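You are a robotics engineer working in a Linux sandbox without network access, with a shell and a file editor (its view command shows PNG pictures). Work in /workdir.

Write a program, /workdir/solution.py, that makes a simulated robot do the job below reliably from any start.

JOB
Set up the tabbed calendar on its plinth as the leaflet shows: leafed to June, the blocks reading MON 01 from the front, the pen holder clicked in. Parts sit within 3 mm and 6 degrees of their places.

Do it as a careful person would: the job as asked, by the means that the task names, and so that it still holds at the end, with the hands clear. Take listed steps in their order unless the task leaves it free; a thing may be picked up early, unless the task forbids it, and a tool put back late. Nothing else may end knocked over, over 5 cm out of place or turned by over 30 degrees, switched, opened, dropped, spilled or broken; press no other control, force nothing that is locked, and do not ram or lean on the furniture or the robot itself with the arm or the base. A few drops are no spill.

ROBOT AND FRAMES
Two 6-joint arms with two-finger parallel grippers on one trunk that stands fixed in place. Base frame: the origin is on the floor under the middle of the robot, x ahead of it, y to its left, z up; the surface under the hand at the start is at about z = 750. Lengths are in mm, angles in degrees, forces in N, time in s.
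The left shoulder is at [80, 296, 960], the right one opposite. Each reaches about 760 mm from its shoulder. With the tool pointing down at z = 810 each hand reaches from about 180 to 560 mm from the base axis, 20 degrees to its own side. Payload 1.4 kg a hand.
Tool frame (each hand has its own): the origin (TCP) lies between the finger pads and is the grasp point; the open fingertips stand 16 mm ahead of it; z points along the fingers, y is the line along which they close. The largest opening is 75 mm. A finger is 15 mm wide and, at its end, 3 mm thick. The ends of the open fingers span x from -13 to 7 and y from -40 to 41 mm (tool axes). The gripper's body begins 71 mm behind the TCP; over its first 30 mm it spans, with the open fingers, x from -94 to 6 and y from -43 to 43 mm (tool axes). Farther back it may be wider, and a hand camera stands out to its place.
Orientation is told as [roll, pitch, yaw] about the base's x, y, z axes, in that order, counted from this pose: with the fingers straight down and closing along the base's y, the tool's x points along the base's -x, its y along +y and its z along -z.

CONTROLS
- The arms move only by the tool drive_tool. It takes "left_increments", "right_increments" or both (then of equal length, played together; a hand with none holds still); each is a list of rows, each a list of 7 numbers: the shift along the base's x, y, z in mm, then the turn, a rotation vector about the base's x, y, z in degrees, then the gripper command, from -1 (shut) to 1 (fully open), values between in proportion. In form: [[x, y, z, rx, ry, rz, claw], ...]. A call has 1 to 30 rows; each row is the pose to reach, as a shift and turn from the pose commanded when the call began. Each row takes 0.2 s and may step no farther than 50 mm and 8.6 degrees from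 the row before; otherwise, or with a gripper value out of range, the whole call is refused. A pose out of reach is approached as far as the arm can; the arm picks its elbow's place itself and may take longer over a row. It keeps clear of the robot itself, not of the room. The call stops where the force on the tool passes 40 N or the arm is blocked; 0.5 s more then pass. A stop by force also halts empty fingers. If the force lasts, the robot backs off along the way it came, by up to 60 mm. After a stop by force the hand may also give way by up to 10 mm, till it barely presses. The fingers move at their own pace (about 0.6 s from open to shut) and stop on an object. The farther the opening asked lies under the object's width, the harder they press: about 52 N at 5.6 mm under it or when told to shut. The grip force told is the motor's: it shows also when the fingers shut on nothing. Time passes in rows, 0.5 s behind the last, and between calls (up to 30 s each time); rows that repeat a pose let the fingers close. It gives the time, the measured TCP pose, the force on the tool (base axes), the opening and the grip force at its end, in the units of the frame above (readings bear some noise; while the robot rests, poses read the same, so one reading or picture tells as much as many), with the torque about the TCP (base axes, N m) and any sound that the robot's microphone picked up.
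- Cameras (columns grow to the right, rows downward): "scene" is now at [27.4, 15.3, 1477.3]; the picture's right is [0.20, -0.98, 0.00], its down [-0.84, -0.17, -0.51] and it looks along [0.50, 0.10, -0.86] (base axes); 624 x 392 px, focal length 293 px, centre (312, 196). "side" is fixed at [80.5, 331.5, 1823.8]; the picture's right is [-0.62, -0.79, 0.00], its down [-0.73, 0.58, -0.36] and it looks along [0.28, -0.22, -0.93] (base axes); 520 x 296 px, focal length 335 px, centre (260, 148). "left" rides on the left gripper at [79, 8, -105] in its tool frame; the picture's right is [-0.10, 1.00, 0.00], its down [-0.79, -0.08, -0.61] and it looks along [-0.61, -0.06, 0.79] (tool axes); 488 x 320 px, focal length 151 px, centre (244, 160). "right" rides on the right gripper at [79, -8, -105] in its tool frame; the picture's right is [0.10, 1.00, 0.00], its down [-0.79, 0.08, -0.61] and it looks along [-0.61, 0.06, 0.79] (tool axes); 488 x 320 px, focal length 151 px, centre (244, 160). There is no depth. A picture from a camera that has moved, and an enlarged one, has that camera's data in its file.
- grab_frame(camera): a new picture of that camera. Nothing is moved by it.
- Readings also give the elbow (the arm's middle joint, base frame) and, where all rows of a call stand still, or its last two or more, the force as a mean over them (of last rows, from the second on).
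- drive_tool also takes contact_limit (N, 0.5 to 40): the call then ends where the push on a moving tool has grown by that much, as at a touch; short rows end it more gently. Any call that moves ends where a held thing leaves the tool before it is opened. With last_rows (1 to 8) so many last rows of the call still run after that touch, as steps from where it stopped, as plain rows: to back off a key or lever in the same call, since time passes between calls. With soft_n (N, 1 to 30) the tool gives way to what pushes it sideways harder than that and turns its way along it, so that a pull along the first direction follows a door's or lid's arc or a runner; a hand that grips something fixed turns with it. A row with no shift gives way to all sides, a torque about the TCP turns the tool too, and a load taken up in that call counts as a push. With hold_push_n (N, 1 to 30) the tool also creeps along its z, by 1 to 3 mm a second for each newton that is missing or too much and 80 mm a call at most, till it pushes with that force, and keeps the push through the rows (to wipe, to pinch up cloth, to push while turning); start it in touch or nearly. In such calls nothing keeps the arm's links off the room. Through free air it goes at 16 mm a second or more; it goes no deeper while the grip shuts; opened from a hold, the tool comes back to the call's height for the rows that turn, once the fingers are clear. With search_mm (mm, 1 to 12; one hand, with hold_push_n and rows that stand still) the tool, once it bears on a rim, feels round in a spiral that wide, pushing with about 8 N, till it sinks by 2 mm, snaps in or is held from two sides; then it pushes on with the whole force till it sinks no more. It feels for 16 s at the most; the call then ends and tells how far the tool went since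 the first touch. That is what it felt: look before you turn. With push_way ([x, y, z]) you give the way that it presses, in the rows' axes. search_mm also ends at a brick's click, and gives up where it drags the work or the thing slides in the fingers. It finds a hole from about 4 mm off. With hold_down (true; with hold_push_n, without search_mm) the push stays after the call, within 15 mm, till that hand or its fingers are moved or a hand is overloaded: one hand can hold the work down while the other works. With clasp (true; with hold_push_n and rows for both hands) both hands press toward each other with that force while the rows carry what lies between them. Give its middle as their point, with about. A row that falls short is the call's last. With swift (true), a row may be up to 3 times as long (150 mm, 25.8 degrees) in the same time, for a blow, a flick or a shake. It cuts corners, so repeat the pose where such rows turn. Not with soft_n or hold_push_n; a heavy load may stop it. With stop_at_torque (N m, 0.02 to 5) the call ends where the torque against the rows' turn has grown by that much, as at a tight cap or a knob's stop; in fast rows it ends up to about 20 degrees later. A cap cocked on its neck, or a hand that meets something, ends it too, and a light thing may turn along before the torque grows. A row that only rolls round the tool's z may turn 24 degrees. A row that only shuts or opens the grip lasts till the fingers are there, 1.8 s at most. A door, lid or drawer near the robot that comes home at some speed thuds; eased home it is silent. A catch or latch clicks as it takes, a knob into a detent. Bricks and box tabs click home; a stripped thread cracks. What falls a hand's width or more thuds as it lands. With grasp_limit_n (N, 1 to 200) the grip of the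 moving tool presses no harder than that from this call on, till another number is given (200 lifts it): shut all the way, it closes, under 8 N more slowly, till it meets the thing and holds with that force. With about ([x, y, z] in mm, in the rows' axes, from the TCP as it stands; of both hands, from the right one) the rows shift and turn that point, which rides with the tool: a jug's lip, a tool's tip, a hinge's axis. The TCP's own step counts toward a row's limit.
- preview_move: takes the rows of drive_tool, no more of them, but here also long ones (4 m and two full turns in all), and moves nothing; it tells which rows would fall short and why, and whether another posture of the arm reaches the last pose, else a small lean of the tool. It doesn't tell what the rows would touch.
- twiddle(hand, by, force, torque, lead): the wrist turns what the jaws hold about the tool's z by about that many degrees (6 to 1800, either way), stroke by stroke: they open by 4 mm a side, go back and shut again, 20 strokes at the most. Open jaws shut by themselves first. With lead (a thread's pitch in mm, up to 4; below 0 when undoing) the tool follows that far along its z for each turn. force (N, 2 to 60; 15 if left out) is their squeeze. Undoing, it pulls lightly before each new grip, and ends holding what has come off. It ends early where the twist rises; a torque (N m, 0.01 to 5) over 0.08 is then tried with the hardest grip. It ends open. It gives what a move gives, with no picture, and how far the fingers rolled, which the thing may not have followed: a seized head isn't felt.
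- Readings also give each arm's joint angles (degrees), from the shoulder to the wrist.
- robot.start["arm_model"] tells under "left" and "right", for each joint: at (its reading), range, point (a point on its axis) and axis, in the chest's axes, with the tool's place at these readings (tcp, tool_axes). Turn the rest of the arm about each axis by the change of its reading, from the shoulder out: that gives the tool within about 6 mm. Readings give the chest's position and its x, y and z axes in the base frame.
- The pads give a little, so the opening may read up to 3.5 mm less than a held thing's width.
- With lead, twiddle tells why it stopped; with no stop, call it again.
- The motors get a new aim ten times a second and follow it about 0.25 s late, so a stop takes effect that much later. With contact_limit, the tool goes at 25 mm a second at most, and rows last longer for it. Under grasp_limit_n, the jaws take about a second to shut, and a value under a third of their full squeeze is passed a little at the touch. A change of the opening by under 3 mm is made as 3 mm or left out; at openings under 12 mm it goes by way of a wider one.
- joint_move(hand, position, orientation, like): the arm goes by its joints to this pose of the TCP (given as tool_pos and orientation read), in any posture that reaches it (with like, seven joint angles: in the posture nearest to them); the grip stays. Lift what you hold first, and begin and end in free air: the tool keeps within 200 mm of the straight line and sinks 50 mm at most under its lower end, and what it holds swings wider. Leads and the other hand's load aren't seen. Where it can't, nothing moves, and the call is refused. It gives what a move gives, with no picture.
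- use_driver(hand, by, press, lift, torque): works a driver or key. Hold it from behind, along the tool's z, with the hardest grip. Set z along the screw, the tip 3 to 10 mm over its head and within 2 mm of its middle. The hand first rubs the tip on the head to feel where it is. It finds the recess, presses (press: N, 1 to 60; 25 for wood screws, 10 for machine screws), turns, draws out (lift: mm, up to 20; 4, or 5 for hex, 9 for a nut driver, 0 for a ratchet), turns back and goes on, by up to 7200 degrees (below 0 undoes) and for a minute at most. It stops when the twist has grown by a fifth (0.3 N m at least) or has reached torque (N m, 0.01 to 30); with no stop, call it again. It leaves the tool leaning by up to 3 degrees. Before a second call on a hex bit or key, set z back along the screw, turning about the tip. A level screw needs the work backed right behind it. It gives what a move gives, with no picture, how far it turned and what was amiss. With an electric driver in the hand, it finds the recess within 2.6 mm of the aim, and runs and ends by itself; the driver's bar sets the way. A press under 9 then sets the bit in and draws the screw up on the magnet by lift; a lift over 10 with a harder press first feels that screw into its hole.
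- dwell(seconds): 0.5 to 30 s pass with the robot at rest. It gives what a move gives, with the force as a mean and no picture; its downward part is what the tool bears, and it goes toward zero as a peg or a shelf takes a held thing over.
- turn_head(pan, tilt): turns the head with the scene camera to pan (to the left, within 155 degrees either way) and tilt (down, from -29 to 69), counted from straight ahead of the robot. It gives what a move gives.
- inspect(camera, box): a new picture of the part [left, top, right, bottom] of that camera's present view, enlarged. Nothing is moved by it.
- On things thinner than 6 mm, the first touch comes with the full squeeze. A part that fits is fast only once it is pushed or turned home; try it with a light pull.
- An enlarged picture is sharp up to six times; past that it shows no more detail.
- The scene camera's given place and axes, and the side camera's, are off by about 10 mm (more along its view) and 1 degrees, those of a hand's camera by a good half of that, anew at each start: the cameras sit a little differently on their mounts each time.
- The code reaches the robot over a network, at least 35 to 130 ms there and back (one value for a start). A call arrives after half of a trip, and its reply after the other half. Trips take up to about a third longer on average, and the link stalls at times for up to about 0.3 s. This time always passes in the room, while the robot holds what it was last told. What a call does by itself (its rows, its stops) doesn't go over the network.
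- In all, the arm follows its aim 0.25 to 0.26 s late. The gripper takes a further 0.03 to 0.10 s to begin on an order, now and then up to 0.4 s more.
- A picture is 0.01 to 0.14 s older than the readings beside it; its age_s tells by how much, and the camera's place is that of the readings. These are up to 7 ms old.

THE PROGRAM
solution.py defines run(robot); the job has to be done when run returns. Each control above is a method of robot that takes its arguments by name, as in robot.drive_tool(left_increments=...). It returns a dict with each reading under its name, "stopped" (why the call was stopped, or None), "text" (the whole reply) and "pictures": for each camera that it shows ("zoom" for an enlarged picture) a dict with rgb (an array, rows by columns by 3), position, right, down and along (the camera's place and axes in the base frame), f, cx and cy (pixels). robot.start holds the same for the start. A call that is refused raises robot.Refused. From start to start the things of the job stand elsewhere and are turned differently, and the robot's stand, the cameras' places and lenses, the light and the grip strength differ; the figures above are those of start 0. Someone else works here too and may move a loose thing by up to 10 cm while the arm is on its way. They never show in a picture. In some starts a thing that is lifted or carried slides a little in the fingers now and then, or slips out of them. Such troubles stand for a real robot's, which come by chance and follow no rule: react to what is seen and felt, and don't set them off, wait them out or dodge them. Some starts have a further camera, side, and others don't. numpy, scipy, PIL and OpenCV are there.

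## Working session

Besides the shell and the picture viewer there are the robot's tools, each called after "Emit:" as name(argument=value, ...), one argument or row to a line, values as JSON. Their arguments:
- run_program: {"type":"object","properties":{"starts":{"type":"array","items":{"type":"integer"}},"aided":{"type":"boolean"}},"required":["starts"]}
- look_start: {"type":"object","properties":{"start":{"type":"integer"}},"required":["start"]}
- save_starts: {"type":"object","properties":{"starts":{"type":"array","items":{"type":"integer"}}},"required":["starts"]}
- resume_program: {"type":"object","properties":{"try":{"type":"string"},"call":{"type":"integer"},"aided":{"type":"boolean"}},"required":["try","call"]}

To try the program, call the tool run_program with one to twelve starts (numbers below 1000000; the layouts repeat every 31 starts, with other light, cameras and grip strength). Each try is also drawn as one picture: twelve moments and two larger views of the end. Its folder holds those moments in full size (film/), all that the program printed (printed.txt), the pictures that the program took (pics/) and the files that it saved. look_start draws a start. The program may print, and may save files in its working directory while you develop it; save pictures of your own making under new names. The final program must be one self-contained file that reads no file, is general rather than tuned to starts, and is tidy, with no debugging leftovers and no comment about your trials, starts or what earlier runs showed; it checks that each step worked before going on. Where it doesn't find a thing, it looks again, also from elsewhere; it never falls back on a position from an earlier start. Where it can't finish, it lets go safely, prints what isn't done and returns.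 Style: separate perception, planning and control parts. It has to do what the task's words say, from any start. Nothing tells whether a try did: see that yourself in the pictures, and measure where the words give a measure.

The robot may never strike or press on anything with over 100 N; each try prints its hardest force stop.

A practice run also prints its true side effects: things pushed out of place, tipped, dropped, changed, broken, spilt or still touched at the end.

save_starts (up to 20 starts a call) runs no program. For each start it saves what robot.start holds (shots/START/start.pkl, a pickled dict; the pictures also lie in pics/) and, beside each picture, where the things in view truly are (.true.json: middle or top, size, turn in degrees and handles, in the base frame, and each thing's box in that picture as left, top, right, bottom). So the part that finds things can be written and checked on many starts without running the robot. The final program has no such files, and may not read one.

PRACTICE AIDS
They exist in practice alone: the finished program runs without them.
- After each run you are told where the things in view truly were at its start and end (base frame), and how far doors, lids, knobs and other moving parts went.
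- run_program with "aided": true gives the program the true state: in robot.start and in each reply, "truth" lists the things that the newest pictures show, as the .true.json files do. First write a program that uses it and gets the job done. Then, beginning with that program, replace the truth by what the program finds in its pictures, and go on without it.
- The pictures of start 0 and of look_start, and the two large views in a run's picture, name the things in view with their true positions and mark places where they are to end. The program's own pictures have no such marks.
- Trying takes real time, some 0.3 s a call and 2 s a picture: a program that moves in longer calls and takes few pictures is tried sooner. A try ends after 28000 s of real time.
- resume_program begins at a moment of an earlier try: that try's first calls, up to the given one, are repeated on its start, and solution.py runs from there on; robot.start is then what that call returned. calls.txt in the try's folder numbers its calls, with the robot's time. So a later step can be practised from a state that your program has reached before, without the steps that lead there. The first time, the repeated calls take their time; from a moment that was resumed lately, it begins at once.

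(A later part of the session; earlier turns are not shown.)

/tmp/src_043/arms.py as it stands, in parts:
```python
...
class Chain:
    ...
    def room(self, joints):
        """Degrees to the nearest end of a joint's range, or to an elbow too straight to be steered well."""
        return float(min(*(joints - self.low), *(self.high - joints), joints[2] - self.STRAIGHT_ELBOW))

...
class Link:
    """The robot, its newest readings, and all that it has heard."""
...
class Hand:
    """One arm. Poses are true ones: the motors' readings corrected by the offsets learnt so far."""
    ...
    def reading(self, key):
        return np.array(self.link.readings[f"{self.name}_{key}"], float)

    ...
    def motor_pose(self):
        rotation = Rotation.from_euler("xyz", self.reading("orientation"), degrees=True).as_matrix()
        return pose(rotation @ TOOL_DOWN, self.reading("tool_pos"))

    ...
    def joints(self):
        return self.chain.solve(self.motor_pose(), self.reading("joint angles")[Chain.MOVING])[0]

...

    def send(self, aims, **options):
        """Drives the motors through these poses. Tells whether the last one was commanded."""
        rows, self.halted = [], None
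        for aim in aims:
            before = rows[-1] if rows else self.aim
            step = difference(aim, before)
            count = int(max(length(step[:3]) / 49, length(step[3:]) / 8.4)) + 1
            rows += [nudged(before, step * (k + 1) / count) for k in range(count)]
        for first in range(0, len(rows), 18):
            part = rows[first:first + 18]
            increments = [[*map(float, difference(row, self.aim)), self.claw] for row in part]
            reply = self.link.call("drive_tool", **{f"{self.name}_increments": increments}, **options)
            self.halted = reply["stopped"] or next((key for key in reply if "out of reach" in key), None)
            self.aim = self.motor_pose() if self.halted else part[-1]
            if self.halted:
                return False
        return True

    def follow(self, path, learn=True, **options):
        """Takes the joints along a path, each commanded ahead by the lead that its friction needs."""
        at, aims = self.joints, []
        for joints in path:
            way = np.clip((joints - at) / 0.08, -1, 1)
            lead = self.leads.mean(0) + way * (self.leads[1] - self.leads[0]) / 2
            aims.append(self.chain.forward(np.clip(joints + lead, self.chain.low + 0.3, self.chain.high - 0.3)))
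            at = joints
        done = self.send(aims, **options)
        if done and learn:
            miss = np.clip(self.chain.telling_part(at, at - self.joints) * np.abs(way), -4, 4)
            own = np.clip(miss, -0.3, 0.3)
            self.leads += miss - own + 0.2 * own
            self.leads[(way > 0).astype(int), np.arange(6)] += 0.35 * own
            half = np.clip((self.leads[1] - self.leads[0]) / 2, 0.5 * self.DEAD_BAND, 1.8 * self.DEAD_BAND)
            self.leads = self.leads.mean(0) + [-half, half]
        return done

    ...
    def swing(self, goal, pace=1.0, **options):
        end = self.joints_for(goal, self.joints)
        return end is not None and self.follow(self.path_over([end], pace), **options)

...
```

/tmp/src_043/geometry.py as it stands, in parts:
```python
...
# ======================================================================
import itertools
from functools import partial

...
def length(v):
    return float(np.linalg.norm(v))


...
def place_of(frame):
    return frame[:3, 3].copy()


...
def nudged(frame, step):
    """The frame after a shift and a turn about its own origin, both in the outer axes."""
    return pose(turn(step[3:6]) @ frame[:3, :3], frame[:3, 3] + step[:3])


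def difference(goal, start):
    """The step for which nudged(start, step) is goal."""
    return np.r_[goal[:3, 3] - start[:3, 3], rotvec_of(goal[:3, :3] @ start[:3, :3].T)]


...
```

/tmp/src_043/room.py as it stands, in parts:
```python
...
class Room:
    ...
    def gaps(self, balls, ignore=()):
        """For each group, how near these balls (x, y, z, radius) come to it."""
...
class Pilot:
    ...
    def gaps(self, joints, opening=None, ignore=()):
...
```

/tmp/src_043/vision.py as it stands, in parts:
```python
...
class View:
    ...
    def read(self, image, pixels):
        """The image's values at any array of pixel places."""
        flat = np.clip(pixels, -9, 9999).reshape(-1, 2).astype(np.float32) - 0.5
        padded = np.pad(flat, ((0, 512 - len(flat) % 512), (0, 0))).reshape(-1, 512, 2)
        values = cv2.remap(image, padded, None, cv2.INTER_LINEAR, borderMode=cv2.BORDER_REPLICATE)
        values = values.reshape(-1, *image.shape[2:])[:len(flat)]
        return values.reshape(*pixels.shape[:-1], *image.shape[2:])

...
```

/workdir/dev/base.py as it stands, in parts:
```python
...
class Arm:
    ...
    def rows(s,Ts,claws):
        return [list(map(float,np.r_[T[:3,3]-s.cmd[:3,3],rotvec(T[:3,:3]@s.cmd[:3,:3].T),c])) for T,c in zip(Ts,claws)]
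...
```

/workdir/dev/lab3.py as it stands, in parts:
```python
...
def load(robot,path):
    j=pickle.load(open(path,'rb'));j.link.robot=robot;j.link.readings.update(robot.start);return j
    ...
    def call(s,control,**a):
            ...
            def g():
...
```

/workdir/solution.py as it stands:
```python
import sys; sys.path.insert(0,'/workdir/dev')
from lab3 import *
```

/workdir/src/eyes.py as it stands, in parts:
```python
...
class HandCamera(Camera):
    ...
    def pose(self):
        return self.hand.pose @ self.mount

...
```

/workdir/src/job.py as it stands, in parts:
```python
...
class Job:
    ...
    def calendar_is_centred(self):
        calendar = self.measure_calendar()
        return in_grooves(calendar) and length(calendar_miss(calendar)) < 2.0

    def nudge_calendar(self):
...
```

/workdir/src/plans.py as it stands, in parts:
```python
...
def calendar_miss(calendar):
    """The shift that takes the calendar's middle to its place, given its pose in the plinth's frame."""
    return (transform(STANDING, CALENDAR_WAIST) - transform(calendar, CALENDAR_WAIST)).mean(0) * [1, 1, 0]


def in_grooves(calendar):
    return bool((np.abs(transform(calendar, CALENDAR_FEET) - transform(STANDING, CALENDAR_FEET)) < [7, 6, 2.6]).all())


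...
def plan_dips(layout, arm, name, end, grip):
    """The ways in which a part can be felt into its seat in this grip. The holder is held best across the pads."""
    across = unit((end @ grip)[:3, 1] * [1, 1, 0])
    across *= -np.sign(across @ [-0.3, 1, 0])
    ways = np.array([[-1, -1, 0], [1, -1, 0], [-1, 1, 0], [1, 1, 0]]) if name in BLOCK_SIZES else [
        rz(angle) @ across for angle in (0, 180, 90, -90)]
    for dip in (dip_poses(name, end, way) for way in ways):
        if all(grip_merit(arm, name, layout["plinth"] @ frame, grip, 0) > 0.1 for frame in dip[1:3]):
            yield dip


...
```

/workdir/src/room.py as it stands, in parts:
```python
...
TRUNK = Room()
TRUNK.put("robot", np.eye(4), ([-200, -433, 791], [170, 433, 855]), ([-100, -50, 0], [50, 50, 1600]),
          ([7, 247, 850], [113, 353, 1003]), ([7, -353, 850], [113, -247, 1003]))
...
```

```bash
cd /workdir && for r in runs/04[2-7]_*; do echo "== $r"; grep -n -A14 snap $r/trace.txt | grep -v settled | sed -E 's#/send2##; s/ +/ /g; s/\[ /[/g; s/^[0-9]+[-:]//' | cut -c1-130 | awk '/leave\/glide/{exit} {print}'; grep -h is_seated_holder $r/log.txt | tail -1 | grep -o 'hold\[.*' ; done; awk '$1>=466 && $1<=478' runs/047_start12/joints.txt | python3 -c "
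import sys,numpy as np
np.set_printoptions(precision=1,suppress=True,linewidth=200)
for l in sys.stdin:
    a=np.array(l.split(),float);q0,q,aim,b=a[5:29].reshape(4,6);L=a[29:].reshape(2,6);print(int(a[0]),q,'aim-q',aim-q,'leadmean',L.mean(0))
"
```

```text
== runs/042_start13
21 474.6 r 3 [362.4, -216.9, 806.6] [4.3, 0.6, -75.4] w 17.5 52.4 F [0.1, -0.4, 0.4] stopped in row 3 (right hand): it sank and be
22 475.8 r 3 lean [360.4, -216.1, 814.9] [3.9, 0.7, -75.4] w 17.5 52.0 F [0.8, 0.6, -6.9] 
== runs/043_start13
== runs/044_start13
== runs/045_start13
40 388.7 r 1 press/press [361.1, -220.0, 798.6] [2.6, 0.3, -90.7] w 17.7 52.4 F [1.1, -0.5, 8.8] snap
 pressed [-0. -0. -11.] off goal [-1.2 -0.9 -1.1 -0.6 -0. 0.1] true [0.9 -0.6 29. ] (-135.0, 1)
41 389.5 r 1 press_home/relax [363.0, -218.9, 800.2] [3.0, 0.6, -90.7] w 17.7 52.0 F [1.2, -0.4, -0.2] 
42 390.8 r 1 press_home/open_to [363.2, -219.4, 800.1] [3.0, 0.6, -90.8] w 18.4 7.0 F [-1.3, 0.1, 1.0] 
43 392.3 r 2 press/press [363.2, -218.6, 794.9] [2.8, 0.5, -90.5] w 18.4 4.6 F [-1.0, -2.2, 11.3] 
 pressed [-0. -0. -5.] off goal [0.2 0.3 6.8 -0.1 0.2 0.2] true [0.9 0.4 28. ] (-137.0, 0)
44 393.3 r 2 press/press [362.9, -219.7, 793.5] [2.7, 0.4, -90.6] w 18.4 5.0 F [-0.8, -0.7, 19.0] 
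 pressed [-0. -0. -12.] off goal [-0.1 -0.8 5.4 -0.2 0.3 0.1] true [0.9 0.4 28. ] (-137.0, 0)
45 394.3 r 2 press/press [359.1, -219.7, 790.5] [2.1, 0.2, -90.5] w 18.4 4.1 F [1.6, -0.1, 26.3] 
 pressed [-0. -0. -20.] off goal [-4. -0.8 2.6 -0.4 0.9 0.2] true [0.9 0.4 28. ] (-137.0, 0)
46 395.2 r 2 leave/relax [363.3, -218.8, 795.6] [2.9, 0.8, -90.6] w 18.4 4.1 F [-0.6, -1.5, 9.8] 
47 397.5 r 1 leave/open_to [364.0, -219.0, 797.0] [3.0, 0.9, -90.7] w 37.5 0.0 F [-0.2, -0.5, 0.4] 
hold[ 0.9 -1.6  1. ] -137/3
== runs/046_start13
hold[4.9 0.4 4. ] -128/10
== runs/047_start12
472 588.9 r 3 press/press [347.4, -124.4, 801.3] [-3.5, -0.1, 134.5] w 17.6 56.0 F [-2.4, -2.3, 11.2] snap
 pressed [-0. -0. -7.] off goal [-1.1 2. 2. 0.4 0.1 0.1] true [0.9 -0.6 28. ] (88.0, 2)
473 589.8 r 1 press_home/relax [348.5, -127.5, 802.1] [-5.8, 0.7, 134.4] w 17.6 55.7 F [-0.7, 3.7, 16.9] 
474 591.1 r 1 press_home/open_to [349.4, -128.0, 797.2] [-5.9, 0.8, 134.6] w 18.5 5.0 F [-1.5, 1.3, 11.7] 
475 592.5 r 2 press/press [346.1, -129.4, 792.5] [-7.3, 1.2, 134.6] w 19.1 6.1 F [-5.4, 0.7, 30.4] 
 pressed [-0. -0. -5.] off goal [-2.4 -1.9 2.2 0.7 -1.4 0.2] true [1.9 -0.6 29. ] (87.0, 4)
476 593.5 r 2 press/press [346.0, -129.4, 791.4] [-7.1, 0.8, 134.5] w 19.1 6.3 F [-8.5, -0.9, 35.2] 
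 pressed [-0. -0. -12.] off goal [-2.5 -1.9 1.1 0.8 -1. 0.1] true [1.9 -0.6 29. ] (87.0, 4)
477 594.7 r 2 press/press [349.2, -128.0, 798.4] [-7.9, 1.8, 134.6] w 18.9 4.6 F [0.1, 0.6, 7.1] stopped in row 2 (right hand): th
 pressed [-0. -0. -20.] off goal [0.8 -0.5 8. 0.7 -2.3 0.3] true [1.9 -0.6 29. ] (87.0, 4)
478 595.5 r 1 leave/relax [349.2, -127.7, 798.5] [-7.9, 1.7, 134.6] w 18.9 5.6 F [-1.3, 0.7, 8.0] stops so far:1, the hardest at 4
479 597.3 r 1 leave/open_to [350.5, -126.8, 799.6] [-8.2, 2.0, 134.7] w 38.0 0.0 F [-0.7, 0.5, 0.5] stops so far:1, the hardest at
hold[ 1.9 -0.6  1. ] 87/3
== runs/047_start15
367 446.6 r 1 press/press [407.4, -170.7, 797.0] [0.4, -0.9, -78.7] w 17.9 52.0 F [1.0, -0.3, 12.5] snap
 pressed [-0. -0. -11.] off goal [0.4 -0.5 -1.3 -0.3 -0.1 -0.1] true [0.9 1.4 28. ] (-178.0, 1)
368 447.4 r 1 press_home/relax [408.4, -170.1, 798.8] [0.6, -0.5, -78.8] w 17.9 51.6 F [-1.3, -0.2, 0.8] 
369 448.7 r 1 press_home/open_to [408.5, -170.1, 798.7] [0.6, -0.6, -78.8] w 18.6 6.4 F [-0.6, -0.3, 1.2] 
370 450.1 r 2 press/press [408.5, -171.7, 792.4] [0.3, -0.8, -78.7] w 18.6 4.0 F [-0.8, -0.7, 9.7] 
 pressed [-0. -0. -5.] off goal [0.1 -1.6 5.6 -0.3 0.2 0.1] true [0.9 1.4 28. ] (-178.0, 0)
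371 451.1 r 2 press/press [408.1, -171.1, 791.3] [0.3, -0.9, -78.8] w 19.0 5.3 F [1.6, -1.2, 20.2] 
 pressed [-0. -0. -12.] off goal [-0.3 -1. 4.5 -0.4 0.2 -0. ] true [0.9 1.4 28. ] (-178.0, 0)
372 452.0 r 2 press/press [405.8, -173.0, 789.5] [-0.1, -1.0, -78.8] w 19.0 5.0 F [0.8, -0.1, 24.5] 
 pressed [-0. -0. -20.] off goal [-2.7 -2.9 2.8 -0.6 0.6 -0. ] true [0.9 1.4 28. ] (-178.0, 0)
373 453.0 r 2 leave/relax [408.8, -171.1, 792.8] [0.4, -0.3, -78.8] w 19.0 5.8 F [-2.9, -0.7, 3.7] 
374 453.9 r 1 leave/open_to [409.1, -171.6, 793.1] [0.5, -0.3, -78.8] w 38.0 0.1 F [-1.0, 0.1, 0.9] 
hold[0.9 1.4 0. ] -178/0
== runs/047_start2
== runs/047_start5
332 434.0 r 1 press/press [401.1, -34.0, 799.7] [-3.1, -1.3, 132.4] w 17.2 53.2 F [0.0, 0.0, 14.8] snap
 pressed [-0. -0. -15.] off goal [-1.8 1.3 -2.2 0.4 0.6 -0.2] true [-0.1 -0.6 28. ] (7.0, 1)
333 435.0 r 2 press_home/relax [403.9, -34.5, 803.1] [-3.6, -0.8, 132.4] w 17.2 52.6 F [0.8, -0.1, 3.1] 
334 436.3 r 1 press_home/open_to [403.7, -34.4, 803.1] [-3.5, -0.8, 132.3] w 18.0 6.5 F [-2.4, -1.2, 1.0] 
335 437.8 r 2 press/press [403.7, -34.4, 795.3] [-3.5, -1.0, 132.3] w 18.0 4.0 F [0.8, 1.0, 9.5] 
 pressed [-0. -0. -5.] off goal [-0.2 0.1 4.2 0.1 0.2 -0.1] true [-0.1 0.4 28. ] (8.0, 0)
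336 438.8 r 2 press/press [402.4, -33.9, 793.6] [-3.4, -1.2, 132.3] w 18.0 4.3 F [2.4, 2.9, 16.4] 
 pressed [-0. -0. -12.] off goal [-1.5 0.5 2.5 0.1 0.4 -0.1] true [-0.1 0.4 28. ] (8.0, 0)
337 439.8 r 2 press/press [401.4, -35.2, 791.9] [-3.0, -1.3, 132.2] w 18.0 3.9 F [0.3, -0.9, 21.4] 
 pressed [-0. -0. -20.] off goal [-2.5 -0.8 0.9 -0.1 0.8 -0.2] true [-0.1 0.4 28. ] (7.0, 0)
338 440.8 r 2 leave/relax [404.7, -35.1, 796.8] [-3.6, -0.7, 132.2] w 18.0 4.3 F [1.0, 1.1, 2.7] 
339 441.8 r 1 leave/open_to [404.5, -35.1, 797.0] [-3.5, -0.9, 132.2] w 38.0 0.0 F [-1.1, 0.0, 0.3] 
hold[-0.1  0.4  0. ] 8/0
466 [ 37.5  11.3 134.9  15.2  88.1 -95.5] aim-q [ 1.1 -1.5 -4.6  5.5  0.5  0.9] leadmean [ 1.  -0.5 -6.5  6.1  0.3  1.4]
467 [ 37.2  12.2 135.   16.3  88.1 -97.2] aim-q [ 0.7 -0.3 -5.9  6.3  0.3  0.6] leadmean [ 1.  -0.5 -5.9  6.1  0.2  0.7]
468 [ 37.4  11.5 134.9  16.4  88.1 -96.1] aim-q [ 0.8 -1.5 -5.8  6.   0.2  0.9] leadmean [ 1.  -0.8 -5.9  6.1  0.2  1. ]
469 [ 37.4  12.4 135.8  14.5  88.1 -96.8] aim-q [ 0.5  0.9 -3.7  4.  -0.7  0.1] leadmean [ 1.  -0.8 -5.9  6.1  0.2  0.6]
470 [ 36.9  10.7 139.5  11.4  87.6 -96.7] aim-q [ 0.4 -0.6 -3.5 10.7  0.7  1.7] leadmean [ 1.  -0.8 -5.9  6.1  0.2  0.6]
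471 [ 38.3  22.1 120.3  34.7  89.6 -95.9] aim-q [ 1.1  0.8 -5.   7.5  0.4  1.3] leadmean [ 1.  -0.8 -5.9  6.1  0.2  0.6]
472 [ 38.7  22.7 121.1  32.7  89.5 -95.8] aim-q [ 1.   1.9 -3.9  6.2 -1.6  0.8] leadmean [ 1.  -0.8 -5.9  6.1  0.2  0.6]
473 [ 38.4  20.9 124.   29.3  90.1 -96. ] aim-q [ 0.3  1.8 -2.9  3.5 -0.5  0.2] leadmean [0. 0. 0. 0. 0. 0.]
474 [ 38.3  21.7 124.4  28.   90.1 -96.4] aim-q [ 0.4  1.1 -3.3  4.7 -0.6  0.6] leadmean [0. 0. 0. 0. 0. 0.]
475 [ 38.6  21.  127.2  24.4  90.4 -96.1] aim-q [ 0.1  3.7 -1.1  2.5 -2.   0.8] leadmean [0. 0. 0. 0. 0. 0.]
476 [ 38.4  21.3 127.   24.6  90.  -96.1] aim-q [-0.3  5.  -1.   4.4 -3.4  1. ] leadmean [0. 0. 0. 0. 0. 0.]
477 [ 38.7  20.3 126.7  25.   91.  -96.1] aim-q [0. 0. 0. 0. 0. 0.] leadmean [0. 0. 0. 0. 0. 0.]
478 [ 38.7  20.3 126.7  25.   90.9 -96.1] aim-q [ 0.  -0.   0.1 -0.1  0.1 -0. ] leadmean [0. 0. 0. 0. 0. 0.]
```

```bash
cd /workdir && grep -h HALT runs/04*/log.txt | cut -c1-330; ./tr 047_start12 380 396;./tr 047_start12 420 434; ./py -c "
from lab3 import *
j=pickle.load(open('runs/047_start12/hover_383.pkl','rb'))
a=j.right;c=a.hand.chain;print(c.low,c.high)
for l in open('runs/047_start12/joints.txt'):
    v=np.array(l.split(),float)
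    if 382<=v[0]<=391 or 423<=v[0]<=432:
        q0,q,aim,b=v[5:29].reshape(4,6);g=a.gaps(q);print(int(v[0]),v[3],q,'aim-q',aim-q,round(g['robot']),round(a.gaps(aim)['robot']),round(g['upper arm']))
"
```

```text
  HALT right right hand out of reach, approached as far as the arm can row 2 (row 2: the arm would meet the robot's body; short by 8.0 mm and 1.0 degrees) [ 57.8  26.7 119.6   2.5 118.   53.3]
  HALT right right hand out of reach, approached as far as the arm can row 3 (row 3: the arm would meet the robot's body; short by 8.0 mm and 4.0 degrees) [ 57.2  29.4 113.5  11.6 116.6  53.4]
  HALT right right hand out of reach, approached as far as the arm can row 1 (row 1: the arm would meet the robot's body; short by 11.0 mm and 1.0 degrees) [ 57.2  30.1 112.2  13.3 116.4  53.2]
  HALT right right hand out of reach, approached as far as the arm can row 1 (row 1: the arm can't take that pose from this posture; short by 0.0 mm and 4.0 degrees) [ 57.3  29.9 112.2  13.3 116.6  53.2]
  HALT right right hand out of reach, approached as far as the arm can row 1 (row 1: the arm can't take that pose from this posture; short by 0.0 mm and 3.0 degrees) [ 50.6  37.   96.4  38.1  90.3 -39.3]
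  HALT right stopped in row 2 (right hand): the force on the tool passed its limit at 43 N (the readings are from after the stop); the commanded pose is now the measured one  [ 38.7  20.3 126.7  25.   91.  -96.1]
381 493.1 r 1 bring/glide [327.4, 35.0, 818.9] [13.4, -39.6, -8.9] w 29.0 55.4 F [-0.4, -0.5, 1.8] 
382 493.9 r 1 settle/settle [328.2, 35.4, 816.9] [13.3, -39.7, -8.6] w 29.0 55.9 F [0.7, 0.9, 1.2] 
383 494.7 r 1 settle/settle [328.8, 36.5, 817.7] [14.1, -39.7, -9.5] w 29.0 56.0 F [-0.8, -2.2, 0.8] 
 settled True [-0.6 -0.6 0.4 -0.4 0.3 0.4]
384 496.1 r 4 press/press [327.0, 33.9, 807.8] [13.0, -39.1, -8.3] w 29.0 56.0 F [-3.1, -2.5, 5.1] 
 pressed [-0. -0. -1.5] off goal [-1.4 -2.1 0.3 -0.4 0.5 0.1] true [-0.3 1.4 5.7] (1.0, 11)
385 497.1 r 5 press/press [326.3, 34.6, 808.6] [13.1, -39.2, -8.2] w 29.0 56.0 F [1.1, 2.9, 2.5] right hand out of reach, approached as far as the arm can:row 2 (row 2: t
 pressed [-2.1 -2.1 -1.5] off goal [6.5 7. 1.6 -0.3 0.3 0.3] true [-0.3 1.4 5.7] (1.0, 11)
386 498.2 r 4 press/press [325.5, 33.1, 803.8] [7.3, -35.5, -4.6] w 29.0 56.3 F [-0.9, -1.7, 3.1] right hand out of reach, approached as far as the arm can:row 3 (row 3: 
 pressed [-1.1 -1.1 -3. ] off goal [0.1 -0. -0.4 3.7 -3.7 0.3] true [1.7 -0.6 1.7] (0.0, 5)
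387 499.0 r 1 put_in_pocket/relax [325.5, 33.1, 803.8] [7.3, -35.5, -4.6] w 29.0 55.9 F [-1.5, -1.7, 4.1] 
388 499.8 r 1 put_in_pocket/glide [326.0, 33.2, 803.2] [6.3, -35.0, -3.8] w 29.0 56.2 F [-2.2, -2.2, 5.5] 
389 500.6 r 1 press/press [325.7, 33.5, 803.1] [6.2, -34.9, -3.8] w 29.0 55.9 F [-0.8, -1.8, 5.6] right hand out of reach, approached as far as the arm can:row 1 (row 1: 
 pressed [-0. -0. -1.5] off goal [-1.4 -1.2 -0.6 -0.8 0.7 0.2] true [1.7 -0.6 1.7] (0.0, 4)
390 501.3 r 1 leave/relax [325.7, 33.5, 803.1] [6.2, -34.9, -3.8] w 29.0 55.7 F [-2.3, -1.4, 5.5] 
391 502.7 r 1 leave/open_to [325.8, 34.1, 804.4] [6.3, -35.1, -3.8] w 36.0 0.2 F [-0.4, 0.5, 0.5] right hand out of reach, approached as far as the arm can:row 1 (row 1: 
392 504.1 r 4 leave/glide [316.9, 20.7, 828.6] [6.5, -34.9, -3.9] w 36.0 0.0 F [-0.5, 1.5, -2.3] 
393 508.4 r 18 park/go [255.1, -476.4, 1031.9] [-5.3, -5.2, 0.1] w 36.0 0.0 F [1.4, 0.2, -1.3] 
394 509.4 r 2 park/go [235.6, -508.9, 1006.4] [-2.1, -2.0, -0.4] w 36.0 0.1 F [0.6, 0.3, 1.5] 
420 531.6 r 1 settle/settle [338.0, -6.0, 816.8] [-9.7, 5.4, 88.8] w 29.0 55.8 F [-0.7, 0.2, -0.3] 
421 532.4 r 1 settle/settle [336.2, -6.6, 817.0] [-9.4, 5.7, 89.2] w 29.0 56.0 F [0.8, -0.5, 0.6] 
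422 533.2 r 1 settle/settle [338.1, -5.5, 816.4] [-9.8, 5.3, 88.9] w 29.0 56.2 F [0.4, 2.1, -0.7] 
423 534.0 r 1 settle/settle [336.9, -5.8, 816.0] [-9.5, 5.6, 89.6] w 29.0 56.0 F [1.4, 2.1, -0.2] 
424 534.7 r 1 settle/settle [337.3, -6.1, 816.4] [-10.2, 5.8, 88.7] w 29.0 55.7 F [1.0, 2.1, 0.0] 
 settled True [0.2 -0.6 0.6 0.3 0.8 0.3]
425 536.1 r 4 press/press [334.9, -9.0, 806.3] [-8.9, 6.0, 89.5] w 29.0 56.4 F [-2.7, -2.1, 3.5] 
 pressed [-0. -0. -1.5] off goal [-2.8 -2.3 -0.2 -0.4 0.5 0.3] true [4.7 -1.6 6.7] (0.0, 10)
426 537.7 r 5 press/press [330.2, 1.8, 806.3] [-9.8, 5.8, 88.6] w 29.0 56.5 F [2.5, -5.1, 1.7] 
 pressed [-2.1 2.1 -1.5] off goal [1.2 -0. 0.3 -0.3 -0.4 -0.5] true [-2.3 -2.6 5.7] (-1.0, 11)
427 539.1 r 4 press/press [336.7, -4.5, 801.1] [-1.5, -2.1, 90.1] w 29.0 56.1 F [2.6, 1.0, 2.6] 
 pressed [-1.1 1.1 -3. ] off goal [1.1 -0.4 -1.4 -0.4 -0.3 0.3] true [-0.3 -0.6 0.7] (0.0, 2)
428 539.9 r 1 put_in_pocket/relax [337.2, -7.6, 801.4] [-3.5, -3.9, 89.9] w 29.0 56.1 F [2.6, 5.1, 9.3] 
429 540.7 r 1 put_in_pocket/glide [337.3, -8.1, 801.0] [-3.5, -4.0, 90.0] w 29.0 56.0 F [-2.0, 1.0, 9.5] 
430 541.4 r 1 press/press [337.0, -8.0, 800.9] [-3.4, -4.1, 90.1] w 29.0 55.8 F [-1.6, -0.2, 11.5] 
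 pressed [-0. -0. -1.5] off goal [-1.3 -1.9 -0.6 2. -1.9 -0.1] true [0.7 -0.6 1.7] (0.0, 5)
431 542.2 r 1 leave/relax [336.2, -9.3, 802.5] [-5.5, -6.4, 90.1] w 29.0 56.2 F [1.6, 3.3, 10.5] 
432 543.6 r 1 leave/open_to [336.6, -9.1, 804.0] [-5.7, -6.5, 90.2] w 35.8 0.1 F [-0.1, 0.2, 0.2] right hand out of reach, approached as far as the arm can:row 1 (row 1: 
433 545.0 r 4 leave/glide [326.3, -23.8, 825.4] [-5.6, -6.0, 90.2] w 35.8 0.0 F [-1.4, 0.3, -2.0] 
434 549.3 r 18 park/go [245.6, -505.9, 1009.2] [-2.9, -3.0, 1.9] w 35.8 0.0 F [4.0, -2.6, 1.5] 
[-148.  -88.    2.  -88.    2. -118.] [173. 118. 175.  88. 178. 118.]
382 1.0 [ 57.8  25.7 118.9   3.8 118.5  53.4] aim-q [-0.2  0.8 -0.4 -0.5 -0.1 -0.3] 14 16 205
383 1.0 [ 57.8  25.7 119.    3.5 118.5  53.9] aim-q [-0.2  0.2 -0.5  0.3 -0.1  0.2] 15 17 205
384 1.0 [ 57.7  26.9 119.5   2.5 118.   53.4] aim-q [-0.2  1.6  0.3 -0.4 -0.6 -0.4] 13 11 205
385 0.0 [ 57.8  26.7 119.6   2.5 118.   53.3] aim-q [0. 0. 0. 0. 0. 0.] 13 13 205
386 0.0 [ 57.2  29.4 113.5  11.6 116.6  53.4] aim-q [0. 0. 0. 0. 0. 0.] 14 14 207
387 1.0 [ 57.2  29.4 113.5  11.6 116.6  53.4] aim-q [0. 0. 0. 0. 0. 0.] 14 14 207
388 1.0 [ 57.1  30.  112.4  13.  116.4  53.1] aim-q [-0.3  0.3 -0.2 -0.4 -0.  -0.3] 15 18 208
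389 0.0 [ 57.2  30.1 112.2  13.3 116.4  53.2] aim-q [0. 0. 0. 0. 0. 0.] 15 15 208
390 1.0 [ 57.2  30.1 112.2  13.3 116.4  53.2] aim-q [0. 0. 0. 0. 0. 0.] 15 15 208
391 0.0 [ 57.3  29.9 112.2  13.3 116.6  53.2] aim-q [0. 0. 0. 0. 0. 0.] 15 15 208
423 1.0 [ 54.8  43.6  84.2  51.4 101.  -35.3] aim-q [ 0.1  1.6 -8.2  6.8 -0.1 -0.2] 106 106 191
424 1.0 [ 54.9  43.6  84.1  51.4 101.7 -34.4] aim-q [ 0.1  1.6 -8.1  6.4  0.1  0.5] 106 106 190
425 1.0 [ 54.7  44.3  85.2  50.2 100.7 -35.3] aim-q [-0.1  3.1 -7.6  5.4 -0.9 -0.1] 107 108 193
426 1.0 [ 56.2  45.4  83.4  50.8 101.4 -33. ] aim-q [ 1.3  2.5 -8.4  4.7 -4.3  0.8] 102 97 190
427 1.0 [ 50.8  43.1  86.6  47.8  89.8 -39.3] aim-q [ 0.3  1.4 -6.8  5.5 -2.9  0.1] 120 119 194
428 1.0 [ 50.6  40.3  91.2  43.2  90.2 -39.2] aim-q [ 0.2  2.7 -4.6  4.6 -0.4 -0.1] 121 120 197
429 1.0 [ 50.5  40.2  91.5  43.   90.2 -39.4] aim-q [-0.4  3.4 -5.5  5.5 -0.8 -0.8] 121 122 198
430 1.0 [ 50.5  40.2  91.5  42.9  90.  -39.5] aim-q [-0.2  4.  -5.3  5.1 -0.9 -0.7] 121 122 198
431 1.0 [ 50.6  37.2  96.3  38.1  90.2 -39.3] aim-q [-0.   3.  -4.8  4.9 -0.2 -0.2] 117 121 201
432 0.0 [ 50.6  37.   96.4  38.1  90.3 -39.3] aim-q [0. 0. 0. 0. 0. 0.] 118 118 201
```

```bash
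cd /workdir && sed -n '385,394p' runs/047_start12/calls.txt | cut -c1-600; grep -rh "out of reach" runs/*/printed.txt runs/*/log.txt 2>/dev/null | cut -c1-400 | sort | uniq -c | sort -rn | head -20; cat dev/mock.py | head -120
```

```text
385 497.1 s drive_tool
386 498.2 s drive_tool
387 499.0 s drive_tool
388 499.8 s drive_tool
389 500.6 s drive_tool
390 501.3 s drive_tool
391 502.7 s drive_tool
392 504.1 s drive_tool
393 508.4 s drive_tool
394 509.4 s drive_tool
     13 halt left hand out of reach, approached as far as the arm can
      2 Trouble: the pen holder is out of reach.
      1 {'stopped': None, 'clock': 106.0, 'left_tool_pos': [297.9, 455.6, 994.2], 'left_orientation': [-1.0, 4.4, -5.6], 'left_force': [-2.4, -2.9, -1.5], 'left_ft_torque': [0.06, -0.01, 0.02], 'left_gripper_width': 75.0, 'left_grip_force': 0.1, 'left_joint angles': [-27.4, 14.3, 0.0, 86.1, 83.8, 91.6, -32.9], 'left_elbow': [136.0, 339.3, 1216.0], 'right_tool_pos': [422.1, -347.9, 999.2], 'right_orientati
      1 {'stopped': None, 'clock': 100.4, 'left_tool_pos': [299.2, 448.2, 999.4], 'left_orientation': [0.4, -0.2, -0.1], 'left_force': [-2.1, -2.5, -2.8], 'left_ft_torque': [0.01, 0.02, 0.04], 'left_gripper_width': 74.9, 'left_grip_force': 0.2, 'left_joint angles': [-27.5, 10.2, 0.0, 89.0, 80.4, 90.3, -27.5], 'left_elbow': [119.0, 331.0, 1220.0], 'right_tool_pos': [414.8, -348.1, 999.4], 'right_orientatio
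      1 right hand out of reach, approached as far as the arm can: row 1 (row 1: joint 4 at its end (1 is at the shoulder); short by 23.0 mm and 0.0 degrees)
      1 right hand out of reach, approached as far as the arm can: row 1 (row 1: joint 4 at its end (1 is at the shoulder); short by 19.0 mm and 0.0 degrees)
      1 ## TROUBLE seat_holder the pen holder is out of reach call 140 t 487.8 [0.0, 29.9]
      1 ## TROUBLE seat_holder the pen holder is out of reach call 136 t 487.8 [0.0, 29.9]
      1   HALT right right hand out of reach, approached as far as the arm can row 3 (row 3: the arm would meet the robot's body; short by 8.0 mm and 4.0 degrees) [ 57.2  29.4 113.5  11.6 116.6  53.4]
      1   HALT right right hand out of reach, approached as far as the arm can row 2 (row 2: the arm would meet the robot's body; short by 8.0 mm and 1.0 degrees) [ 57.8  26.7 119.6   2.5 118.   53.3]
      1   HALT right right hand out of reach, approached as far as the arm can row 1 (row 1: the arm would meet the robot's body; short by 11.0 mm and 1.0 degrees) [ 57.2  30.1 112.2  13.3 116.4  53.2]
      1   HALT right right hand out of reach, approached as far as the arm can row 1 (row 1: the arm can't take that pose from this posture; short by 0.0 mm and 4.0 degrees) [ 57.3  29.9 112.2  13.3 116.6  53.2]
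      1   HALT right right hand out of reach, approached as far as the arm can row 1 (row 1: the arm can't take that pose from this posture; short by 0.0 mm and 3.0 degrees) [ 50.6  37.   96.4  38.1  90.3 -39.3]
      1   HALT left left hand out of reach, approached as far as the arm can row 3 (row 3: the arm would meet the robot's body; short by 19.0 mm and 0.0 degrees) [-58.7  31.6 142.1  11.4  29.1  10. ]
      1   HALT left left hand out of reach, approached as far as the arm can row 3 (row 3: the arm would meet the robot's body; short by 12.0 mm and 0.0 degrees) [-70.4  39.2 130.3  39.8  32.8 -15.4]
"""./py dev/mock.py START... : dry run of solution.py on a kinematic robot; every fit returns its guess."""
import sys,os,pickle,runpy,json,time
os.makedirs('/tmp/runs/mock',exist_ok=True);os.chdir('/tmp/runs/mock')
for f in os.listdir('.'): os.remove(f)
sys.path[:0]=['/workdir/src','/workdir/dev']
import vision
vision.locate=lambda view,model,guess,*a,**k: vision.Fit(guess,1.0,100,vision.np.zeros(6))
from lab3 import *
import lab3
from offroom import truths
lab3.snap=lambda *a,**k:None
import job,survey,offroom
survey.tab_shows=lambda view,prints,frame,month: month>=getattr(job,'MONTH',0)
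survey.locate_block=lambda view,name,guess,*a:(vision.Fit(guess,1.0,100,None),1)
_tl=Job.turn_leaf
def turn_leaf(s):
    _tl(s);job.MONTH+=1
    if job.MONTH==5: s.layout.note('calendar',s.layout['plinth']@offset(*[(-3,0),(3,0),(0,-3)][s.link.robot.n%3])@STANDING)
Job.turn_leaf=turn_leaf
_nu=Job.nudge_calendar
def nudge_calendar(s): _nu(s);s.layout.note('calendar',s.layout['plinth']@STANDING)
Job.nudge_calendar=nudge_calendar
def find_pad(s):
    offroom.fill(s.layout,s.head.link.robot.start['truth'])
    for k in SEATS:
        if k not in s.layout.poses: s.layout.note(k,s.layout['pad']@offset(330,178,10))
        s.layout.note(k,s.layout[k])
    return True
Survey.find_pad=find_pad
Survey.find=lambda s,n,c:True
Arm.holds=lambda *a,**k:True
class Mock:
    class Refused(Exception): pass
    mock=1
    def __init__(s,n):
        s.start=pickle.load(open(f'/workdir/shots/{n}/start.pkl','rb'));s.start['truth']=truths(n);s._n=1;s.n=n
        s.link=Link(s);s.h={k:Hand(s.link,k) for k in('left','right')};s.q={k:h.joints for k,h in s.h.items()};s.aim={k:h.aim for k,h in s.h.items()};s.r=s.link.readings
    def reply(s,**k):
        s._n+=1;return dict(s.r,stopped=None,heard='snap',**k)
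    def grab_frame(s,camera): return s.reply()
    def inspect(s,camera,box): return s.reply(pictures={'zoom':s.start['pictures'][camera]})
    def turn_head(s,pan,tilt): return s.reply()
    def dwell(s,seconds): return s.reply()
    def drive_tool(s,**a):
        for k,h in s.h.items():
            rows=a.get(k+'_increments')
            if rows:
                json.dumps(a);R=np.array(rows);D=np.diff(np.r_[np.zeros((1,7)),R],axis=0)
                assert len(R)<=30 and np.linalg.norm(D[:,:3],axis=1).max()<=50 and abs(R[:,6]).max()<=1
                for row in R:
                    g=nudged(s.aim[k],row);q,_=h.chain.solve(g,s.q[k]);s.q[k]=np.clip(s.q[k],q-h.DEAD_BAND,q+h.DEAD_BAND)
                s.aim[k]=g;T=h.chain.forward(s.q[k]);s.r[k+'_tool_pos']=T[:3,3];s.r[k+'_orientation']=Rotation.from_matrix(T[:3,:3]@TOOL_DOWN).as_euler('xyz',degrees=True)
                s.r[k+'_joint angles']=np.insert(s.q[k],2,0);s.r[k+'_gripper_width']=(R[-1,6]+1)*37.5;s.r['clock']=round(s.r['clock']+.2*len(R)+.6,1)
        return s.reply()
lab3.MOCK=True
for n in sys.argv[1:]:
    job.MONTH=0;t=time.time();m=Mock(int(n));runpy.run_path('/workdir/solution.py')['run'](m);print('mock',n,'clock',m.r['clock'],'calls',m._n,f'cpu {time.time()-t:.0f}')
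```

```bash
cd /workdir && cat > solution.py <<'E'
import sys; sys.path.insert(0,'/workdir/dev')
from lab3 import *
def run(robot):
    link=Link(robot);h=Hand(link,'right')
    def show(tag,r): print(tag,r['right_tool_pos'],r['right_orientation'],r['clock'],{k:v for k,v in r.items() if k not in robot.start and k not in('text','pictures','truth')})
    def drive(rows,**o): return link.call('drive_tool',right_increments=[[*map(float,r),1.0] for r in rows],**o)
    A=pose(ry(-35)@TOOL_DOWN,[420,-60,900])
    h.swing(pose(TOOL_DOWN,[330,-300,1000]));h.swing(A);print('aim',place_of(h.aim),'at',place_of(h.motor_pose()))
    print(robot.preview_move(right_increments=[[-150,0,0,0,0,0,1],[-150,0,-40,0,0,0,1]]))
    r=drive([[-30*k,0,-10*k,0,0,0] for k in range(1,9)]);show('in',r);print(r['text'][:900])
    show('zero',drive([[0]*6]))
    show('back50',drive([[25,0,0,0,0,0],[50,0,0,0,0,0]]))
    show('back50',drive([[25,0,0,0,0,0],[50,0,0,0,0,0]]))
    R=link.readings
    for k in range(2):
        try: r=link.call('joint_move',hand='right',position=R['right_tool_pos'],orientation=R['right_orientation'],like=R['right_joint angles']);show('jm',r);print(r['text'][:400])
        except robot.Refused as e: print('refused',e)
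    show('zero',drive([[0]*6]))
    for k in range(3):
        r=drive([[-20*k,0,-5*k,0,0,0] for k in range(1,9)]);show('in',r)
    try: r=link.call('joint_move',hand='right',position=R['right_tool_pos'],orientation=R['right_orientation'],like=R['right_joint angles']);show('jm',r);print(r['text'][:400])
    except robot.Refused as e: print('refused',e)
    show('back50',drive([[25,0,0,0,0,0],[50,0,0,0,0,0]]))
    print(h.joints)
E
```

```text
(no output)
```

Emit:
run_program(
  starts=[14],
  aided=true,
)

```text
start 14: the program ran to its end; ended at 15 s after 15 calls; force stops 0; side effects: none; picture: runs/048_start14/film.png
truly, at the start (base frame, mm): calendar plinth middle [512.0, 116.0, 764.0], turned -90.0 degrees; date cube middle [352.0, 155.0, 770.0], turned 13.0 degrees; tabbed calendar middle [482.0, 454.0, 794.0], turned -90.0 degrees; weekday block middle [412.0, -156.0, 770.0], turned -82.0 degrees; date cube middle [362.0, -175.0, 770.0], turned 99.0 degrees; desk pen middle [581.0, -177.0, 827.0], turned -90.0 degrees; pen holder middle [582.0, -119.0, 807.0], turned -90.0 degrees; desk pad middle [484.0, 154.0, 752.0], turned -90.0 degrees; pen middle [450.0, -555.0, 755.0], turned 5.0 degrees; pen middle [490.0, -510.0, 755.0], turned -10.0 degrees; highlighter middle [470.0, -605.0, 759.0], turned -4.0 degrees; back board middle [471.0, 454.0, 792.0], turned to -0.0 degrees (shut 0.0, open 28.0); tabbed january leaf middle [491.0, 452.0, 798.0], turned to -0.0 degrees (shut 0.0, open 329.0); tabbed march leaf middle [491.0, 452.0, 798.0], turned to -0.0 degrees (shut 0.0, open 329.0); tabbed may leaf middle [492.0, 452.0, 797.0], turned to -0.0 degrees (shut 0.0, open 329.0); tabbed february leaf middle [491.0, 455.0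, 798.0], turned to -0.0 degrees (shut 0.0, open 329.0)
truly, at the end (base frame, mm): calendar plinth middle [512.0, 116.0, 764.0], turned -90.0 degrees; date cube middle [352.0, 155.0, 770.0], turned 13.0 degrees; tabbed calendar middle [482.0, 454.0, 794.0], turned -90.0 degrees; weekday block middle [412.0, -156.0, 770.0], turned -82.0 degrees; date cube middle [362.0, -175.0, 770.0], turned 99.0 degrees; desk pen middle [581.0, -177.0, 827.0], turned -90.0 degrees; pen holder middle [582.0, -119.0, 807.0], turned -90.0 degrees; desk pad middle [484.0, 154.0, 752.0], turned -90.0 degrees; drilled block middle [582.0, -147.0, 772.0], turned -90.0 degrees; back board middle [471.0, 454.0, 792.0], turned to -0.0 degrees (shut 0.0, open 28.0); tabbed january leaf middle [491.0, 452.0, 798.0], turned to -0.0 degrees (shut 0.0, open 329.0); tabbed march leaf middle [491.0, 452.0, 798.0], turned to -0.0 degrees (shut 0.0, open 329.0); tabbed may leaf middle [492.0, 452.0, 797.0], turned to -0.0 degrees (shut 0.0, open 329.0); tabbed july leaf middle [492.0, 452.0, 797.0], turned to -0.0 degrees (shut 0.0, open 329.0); tabbed november leaf middle [493.0, 452.0, 796.0], turned to -0.0 degrees (shut 0.0, open 329.0); tabbed february leaf middle [491.0, 455.0, 798.0], turned to -0.0 degrees (shut 0.0, open 329.0)
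truly, parts that move: back board turns from 0 (shut) to 28 (open) degrees: -0 at the start, -0 to -0 on the way, -0 at the end; tabbed january leaf turns from 0 (shut) to 329 (open) degrees: -0 at the start, -0 to -0 on the way, -0 at the end; tabbed march leaf turns from 0 (shut) to 329 (open) degrees: -0 at the start, -0 to -0 on the way, -0 at the end; tabbed may leaf turns from 0 (shut) to 329 (open) degrees: -0 at the start, -0 to -0 on the way, -0 at the end; tabbed february leaf turns from 0 (shut) to 329 (open) degrees: -0 at the start, -0 to -0 on the way, -0 at the end; tabbed april leaf turns from 0 (shut) to 329 (open) degrees: -0 at the start, -0 to -0 on the way, -0 at the end; tabbed june leaf turns from 0 (shut) to 329 (open) degrees: -0 at the start, -0 to -0 on the way, -0 at the end; tabbed august leaf turns from 0 (shut) to 329 (open) degrees: -0 at the start, -0 to -0 on the way, -0 at the end
 823.5] [-1.2, -34.6, 0.1] 9.5 {}
clock: 9.5
left_tool_pos: [337.3, 204.0, 976.5]
left_orientation: [-0.7, -0.2, 0.0]
left_force: [0.1, -0.2, 0.0]
left_ft_torque: [0.03, 0.0, -0.01]
left_gripper_width: 75.1
left_grip_force: 0.1
left_joint angles: [16.4, 13.5, 0.0, 90.3, 75.9, 89.4, 16.3]
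left_elbow: [138.0, 277.1, 1217.1]
right_tool_pos: [305.3, -63.1, 823.5]
right_orientation: [-1.2, -34.6, 0.1]
right_force: [-0.6, -1.1, -0.4]
ri
jm [305.3, -63.1, 823.5] [-1.2, -34.6, 0.1] 10.2 {}
clock: 10.2
left_tool_pos: [337.3, 204.0, 976.5]
left_orientation: [-0.7, -0.2, 0.0]
left_force: [0.5, -0.8, -0.2]
left_ft_torque: [-0.01, -0.02, -0.01]
left_gripper_width: 75.1
left_grip_force: 0.1
left_joint angles: [16.4, 13.5, 0.0, 90.3, 75.9, 89.4, 16.3]
left_elbow: [138.0, 277.1, 1217.1]
right_tool_pos: [305.3, -63.1, 823.5]
right_orientation: [-1.2, -34.6, 0.1]
right_force: [-1.0, -0.4, -0.
zero [305.3, -63.1, 823.5] [-1.2, -34.6, 0.1] 11.0 {'left_mean force': [0.12, 0.08, -0.1], 'right_mean force': [-0.49, -0.05, 0.11], "right joints allow a turn about the tool's z of": [70.0, -170.0]}
in [303.1, -61.2, 823.1] [-0.8, -34.6, -0.1] 11.8 {'right hand out of reach, approached as far as the arm can': "row 1 (row 1: the arm would meet the robot's body; short by 16.0 mm and 0.0 degrees)", "right joints allow a turn about the tool's z of": [70.0, -160.0]}
in [303.1, -61.2, 823.1] [-0.8, -34.6, -0.1] 12.6 {'right hand out of reach, approached as far as the arm can': "row 1 (row 1: the arm would meet the robot's body; short by 21.0 mm and 0.0 degrees)", "right joints allow a turn about the tool's z of": [70.0, -160.0]}
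in [301.3, -60.9, 822.5] [-0.9, -34.5, 0.0] 13.3 {'right hand out of reach, approached as far as the arm can': "row 1 (row 1: the arm would meet the robot's body; short by 18.0 mm and 0.0 degrees)", "right joints allow a turn about the tool's z of": [70.0, -150.0]}
jm [301.5, -61.1, 822.4] [-0.9, -34.4, 0.0] 14.1 {}
clock: 14.1
left_tool_pos: [337.3, 204.0, 976.5]
left_orientation: [-0.7, -0.2, 0.0]
left_force: [0.5, 0.5, -0.4]
left_ft_torque: [0.04, 0.0, 0.0]
left_gripper_width: 75.1
left_grip_force: 0.1
left_joint angles: [16.4, 13.5, 0.0, 90.3, 75.9, 89.4, 16.3]
left_elbow: [138.0, 277.1, 1217.1]
right_tool_pos: [301.5, -61.1, 822.4]
right_orientation: [-0.9, -34.4, 0.0]
right_force: [0.5, -0.2, -0.1]
righ
back50 [346.6, -65.2, 823.3] [-1.5, -34.3, 0.1] 15.1 {"right joints allow a turn about the tool's z of": [70.0, -170.0]}
[ 46.2  18.5 123.8  13.4 115.1  41.1]
```

```bash
cd /workdir && head -c 3500 runs/048_start14/printed.txt | grep -v "^left_\|^right_\|^chest" | cut -c1-500; grep -a "^zero\|^back50\|^jm\|^in " runs/048_start14/printed.txt | cut -c1-200
```

```text
aim [418.1 -60.8 892.4] at [419.8 -62.3 898.7]
{'stopped': None, 'text': 'every row is in reach', 'every row is in reach': '', 'truth': [{'name': 'calendar plinth', 'centre': [512.0, 116.0, 764.0], 'size': [325.0, 180.0, 18.0], 'yaw': -90.0, 'tilt': 0, 'foot_top_z': [755.0, 773.0]}, {'name': 'date cube', 'centre': [352.0, 155.0, 770.0], 'size': [30.0, 30.0, 30.0], 'yaw': 13.0, 'tilt': 0, 'foot_top_z': [755.0, 785.0]}, {'name': 'tabbed calendar', 'centre': [482.0, 454.0, 794.0], 'size': [218.0, 179.0, 12.0], 'yaw': -90.0, 'tilt': 0, 'foot_top
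in [211.2, -57.8, 823.7] [0.0, -34.3, -0.1] 6.0 {'right hand out of reach, approached as far as the arm can': "row 8 (row 8: the arm would meet the robot's body; short by 33.0 mm and 0.0 degrees)", "right joints allow a turn about the tool's z of": [10.0, -10.0]}
clock: 6.0
ri
in [211.2, -57.8, 823.7] [0.0, -34.3, -0.1] 6.0 {'right hand out of reach, approached as far as the arm can': "row 8 (row 8: the arm would meet the robot's body; short by 33.0 mm and 0.0 degrees)", "r
zero [211.2, -57.8, 823.7] [0.0, -34.3, -0.1] 6.8 {'left_mean force': [-0.02, -0.26, 0.17], 'right_mean force': [1.35, 1.94, -0.37], "right joints allow a turn about the tool's z of": [10.0, -10.0]}
back50 [257.0, -65.0, 823.4] [-1.2, -34.5, 0.1] 7.7 {"right joints allow a turn about the tool's z of": [60.0, -90.0]}
back50 [305.4, -63.1, 823.3] [-1.2, -34.5, 0.1] 8.7 {"right joints allow a turn about the tool's z of": [70.0, -170.0]}
jm [305.3, -63.1, 823.5] [-1.2, -34.6, 0.1] 9.5 {}
jm [305.3, -63.1, 823.5] [-1.2, -34.6, 0.1] 10.2 {}
zero [305.3, -63.1, 823.5] [-1.2, -34.6, 0.1] 11.0 {'left_mean force': [0.12, 0.08, -0.1], 'right_mean force': [-0.49, -0.05, 0.11], "right joints allow a turn about the tool's z of": [70.0, -170.0]}
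in [303.1, -61.2, 823.1] [-0.8, -34.6, -0.1] 11.8 {'right hand out of reach, approached as far as the arm can': "row 1 (row 1: the arm would meet the robot's body; short by 16.0 mm and 0.0 degrees)", 
in [303.1, -61.2, 823.1] [-0.8, -34.6, -0.1] 12.6 {'right hand out of reach, approached as far as the arm can': "row 1 (row 1: the arm would meet the robot's body; short by 21.0 mm and 0.0 degrees)", 
in [301.3, -60.9, 822.5] [-0.9, -34.5, 0.0] 13.3 {'right hand out of reach, approached as far as the arm can': "row 1 (row 1: the arm would meet the robot's body; short by 18.0 mm and 0.0 degrees)", "
jm [301.5, -61.1, 822.4] [-0.9, -34.4, 0.0] 14.1 {}
back50 [346.6, -65.2, 823.3] [-1.5, -34.3, 0.1] 15.1 {"right joints allow a turn about the tool's z of": [70.0, -170.0]}
```

```bash
cd /workdir && python3 - <<'E'
p='src/arms.py';s=open(p).read()
old=s[s.index('    def send(self, aims'):s.index('    def follow(self')]
new='''    def send(self, aims, **options):
        """Drives the motors through these poses. Tells whether the last one was commanded."""
        rows, self.halted = [], None
        for aim in aims:
            before = rows[-1] if rows else self.aim
            step = difference(aim, before)
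            count = int(max(length(step[:3]) / 49, length(step[3:]) / 8.4)) + 1
            rows += [nudged(before, step * (k + 1) / count) for k in range(count)]
        for first in range(0, len(rows), 18):
            part = rows[first:first + 18]
            increments = [[*map(float, difference(row, self.aim)), self.claw] for row in part]
            reply = self.link.call("drive_tool", **{f"{self.name}_increments": increments}, **options)
            self.halted = reply["stopped"] or next((key for key in reply if "out of reach" in key), None)
            self.aim = self.motor_pose() if self.halted else part[-1]
            if self.halted and not reply["stopped"]:
                self.stay()
            if self.halted:
                return False
        return True

    def stay(self):
        """Makes the measured pose the commanded one, which is not known once a row has fallen short."""
        with contextlib.suppress(self.link.robot.Refused):
            self.link.call("joint_move", hand=self.name, position=self.reading("tool_pos").tolist(),
                           orientation=self.reading("orientation").tolist(), like=self.reading("joint angles").tolist())

'''
s=s.replace(old,new);open(p,'w').write(s)
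p='src/geometry.py';s=open(p).read()
s=s.replace("import itertools\n","import contextlib\nimport itertools\n");open(p,'w').write(s)
p='src/room.py';s=open(p).read()
s=s.replace('''([-200, -433, 791], [170, 433, 855]), ([-100, -50, 0], [50, 50, 1600]),''','''([-200, -433, 791], [184, 433, 867]), ([-100, -50, 0], [50, 50, 1600]),''');open(p,'w').write(s)
p='src/job.py';s=open(p).read()
s=s.replace('''        return in_grooves(calendar) and length(calendar_miss(calendar)) < 2.0
''','''        return in_grooves(calendar) and length(calendar_miss(calendar)) < (2.2 if self.clicked else 1.6)
''');open(p,'w').write(s)
p='src/plans.py';s=open(p).read()
s=s.replace("frame, grip, 0) > 0.1 for frame in dip[1:3])","frame, grip, 0) > 0.2 for frame in dip[1:3])");open(p,'w').write(s)
E
sed -i 's/    def dwell(s,seconds): return s.reply()/    def dwell(s,seconds): return s.reply()\n    def joint_move(s,**k): return s.reply()/' dev/mock.py
./rs; (./py dev/mock.py 12 13 2 19 > /tmp/m1.txt 2>&1 &  sleep 1; true); sleep 200; grep -a "mock\|Trouble\|Not done\|set up\|Error" /tmp/m1.txt
```

```text
Trouble: the calendar's lower edge is out of reach.
Trouble: the calendar's lower edge is out of reach.
Trouble: the calendar's lower edge is out of reach.
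Trouble: the calendar's lower edge is out of reach.
Trouble: the calendar's lower edge is out of reach.
Trouble: the calendar's lower edge is out of reach.
Not done: standing the calendar in the grooves; leafing to June; centring the calendar; seating the weekday block; seating the white cube; seating the red cube; seating the pen holder; seating the desk pen.
mock 12 clock 138.6 calls 122 cpu 9
Trouble: the calendar's lower edge is out of reach.
Trouble: the calendar's lower edge is out of reach.
Trouble: the calendar's lower edge is out of reach.
Trouble: the calendar's lower edge is out of reach.
Trouble: the calendar's lower edge is out of reach.
Trouble: the calendar's lower edge is out of reach.
Not done: standing the calendar in the grooves; leafing to June; centring the calendar; seating the weekday block; seating the white cube; seating the red cube; seating the pen holder; seating the desk pen.
mock 13 clock 80.6 calls 82 cpu 4
The calendar is set up.
mock 2 clock 408.4 calls 299 cpu 18
The calendar is set up.
mock 19 clock 400.2 calls 295 cpu 19
```

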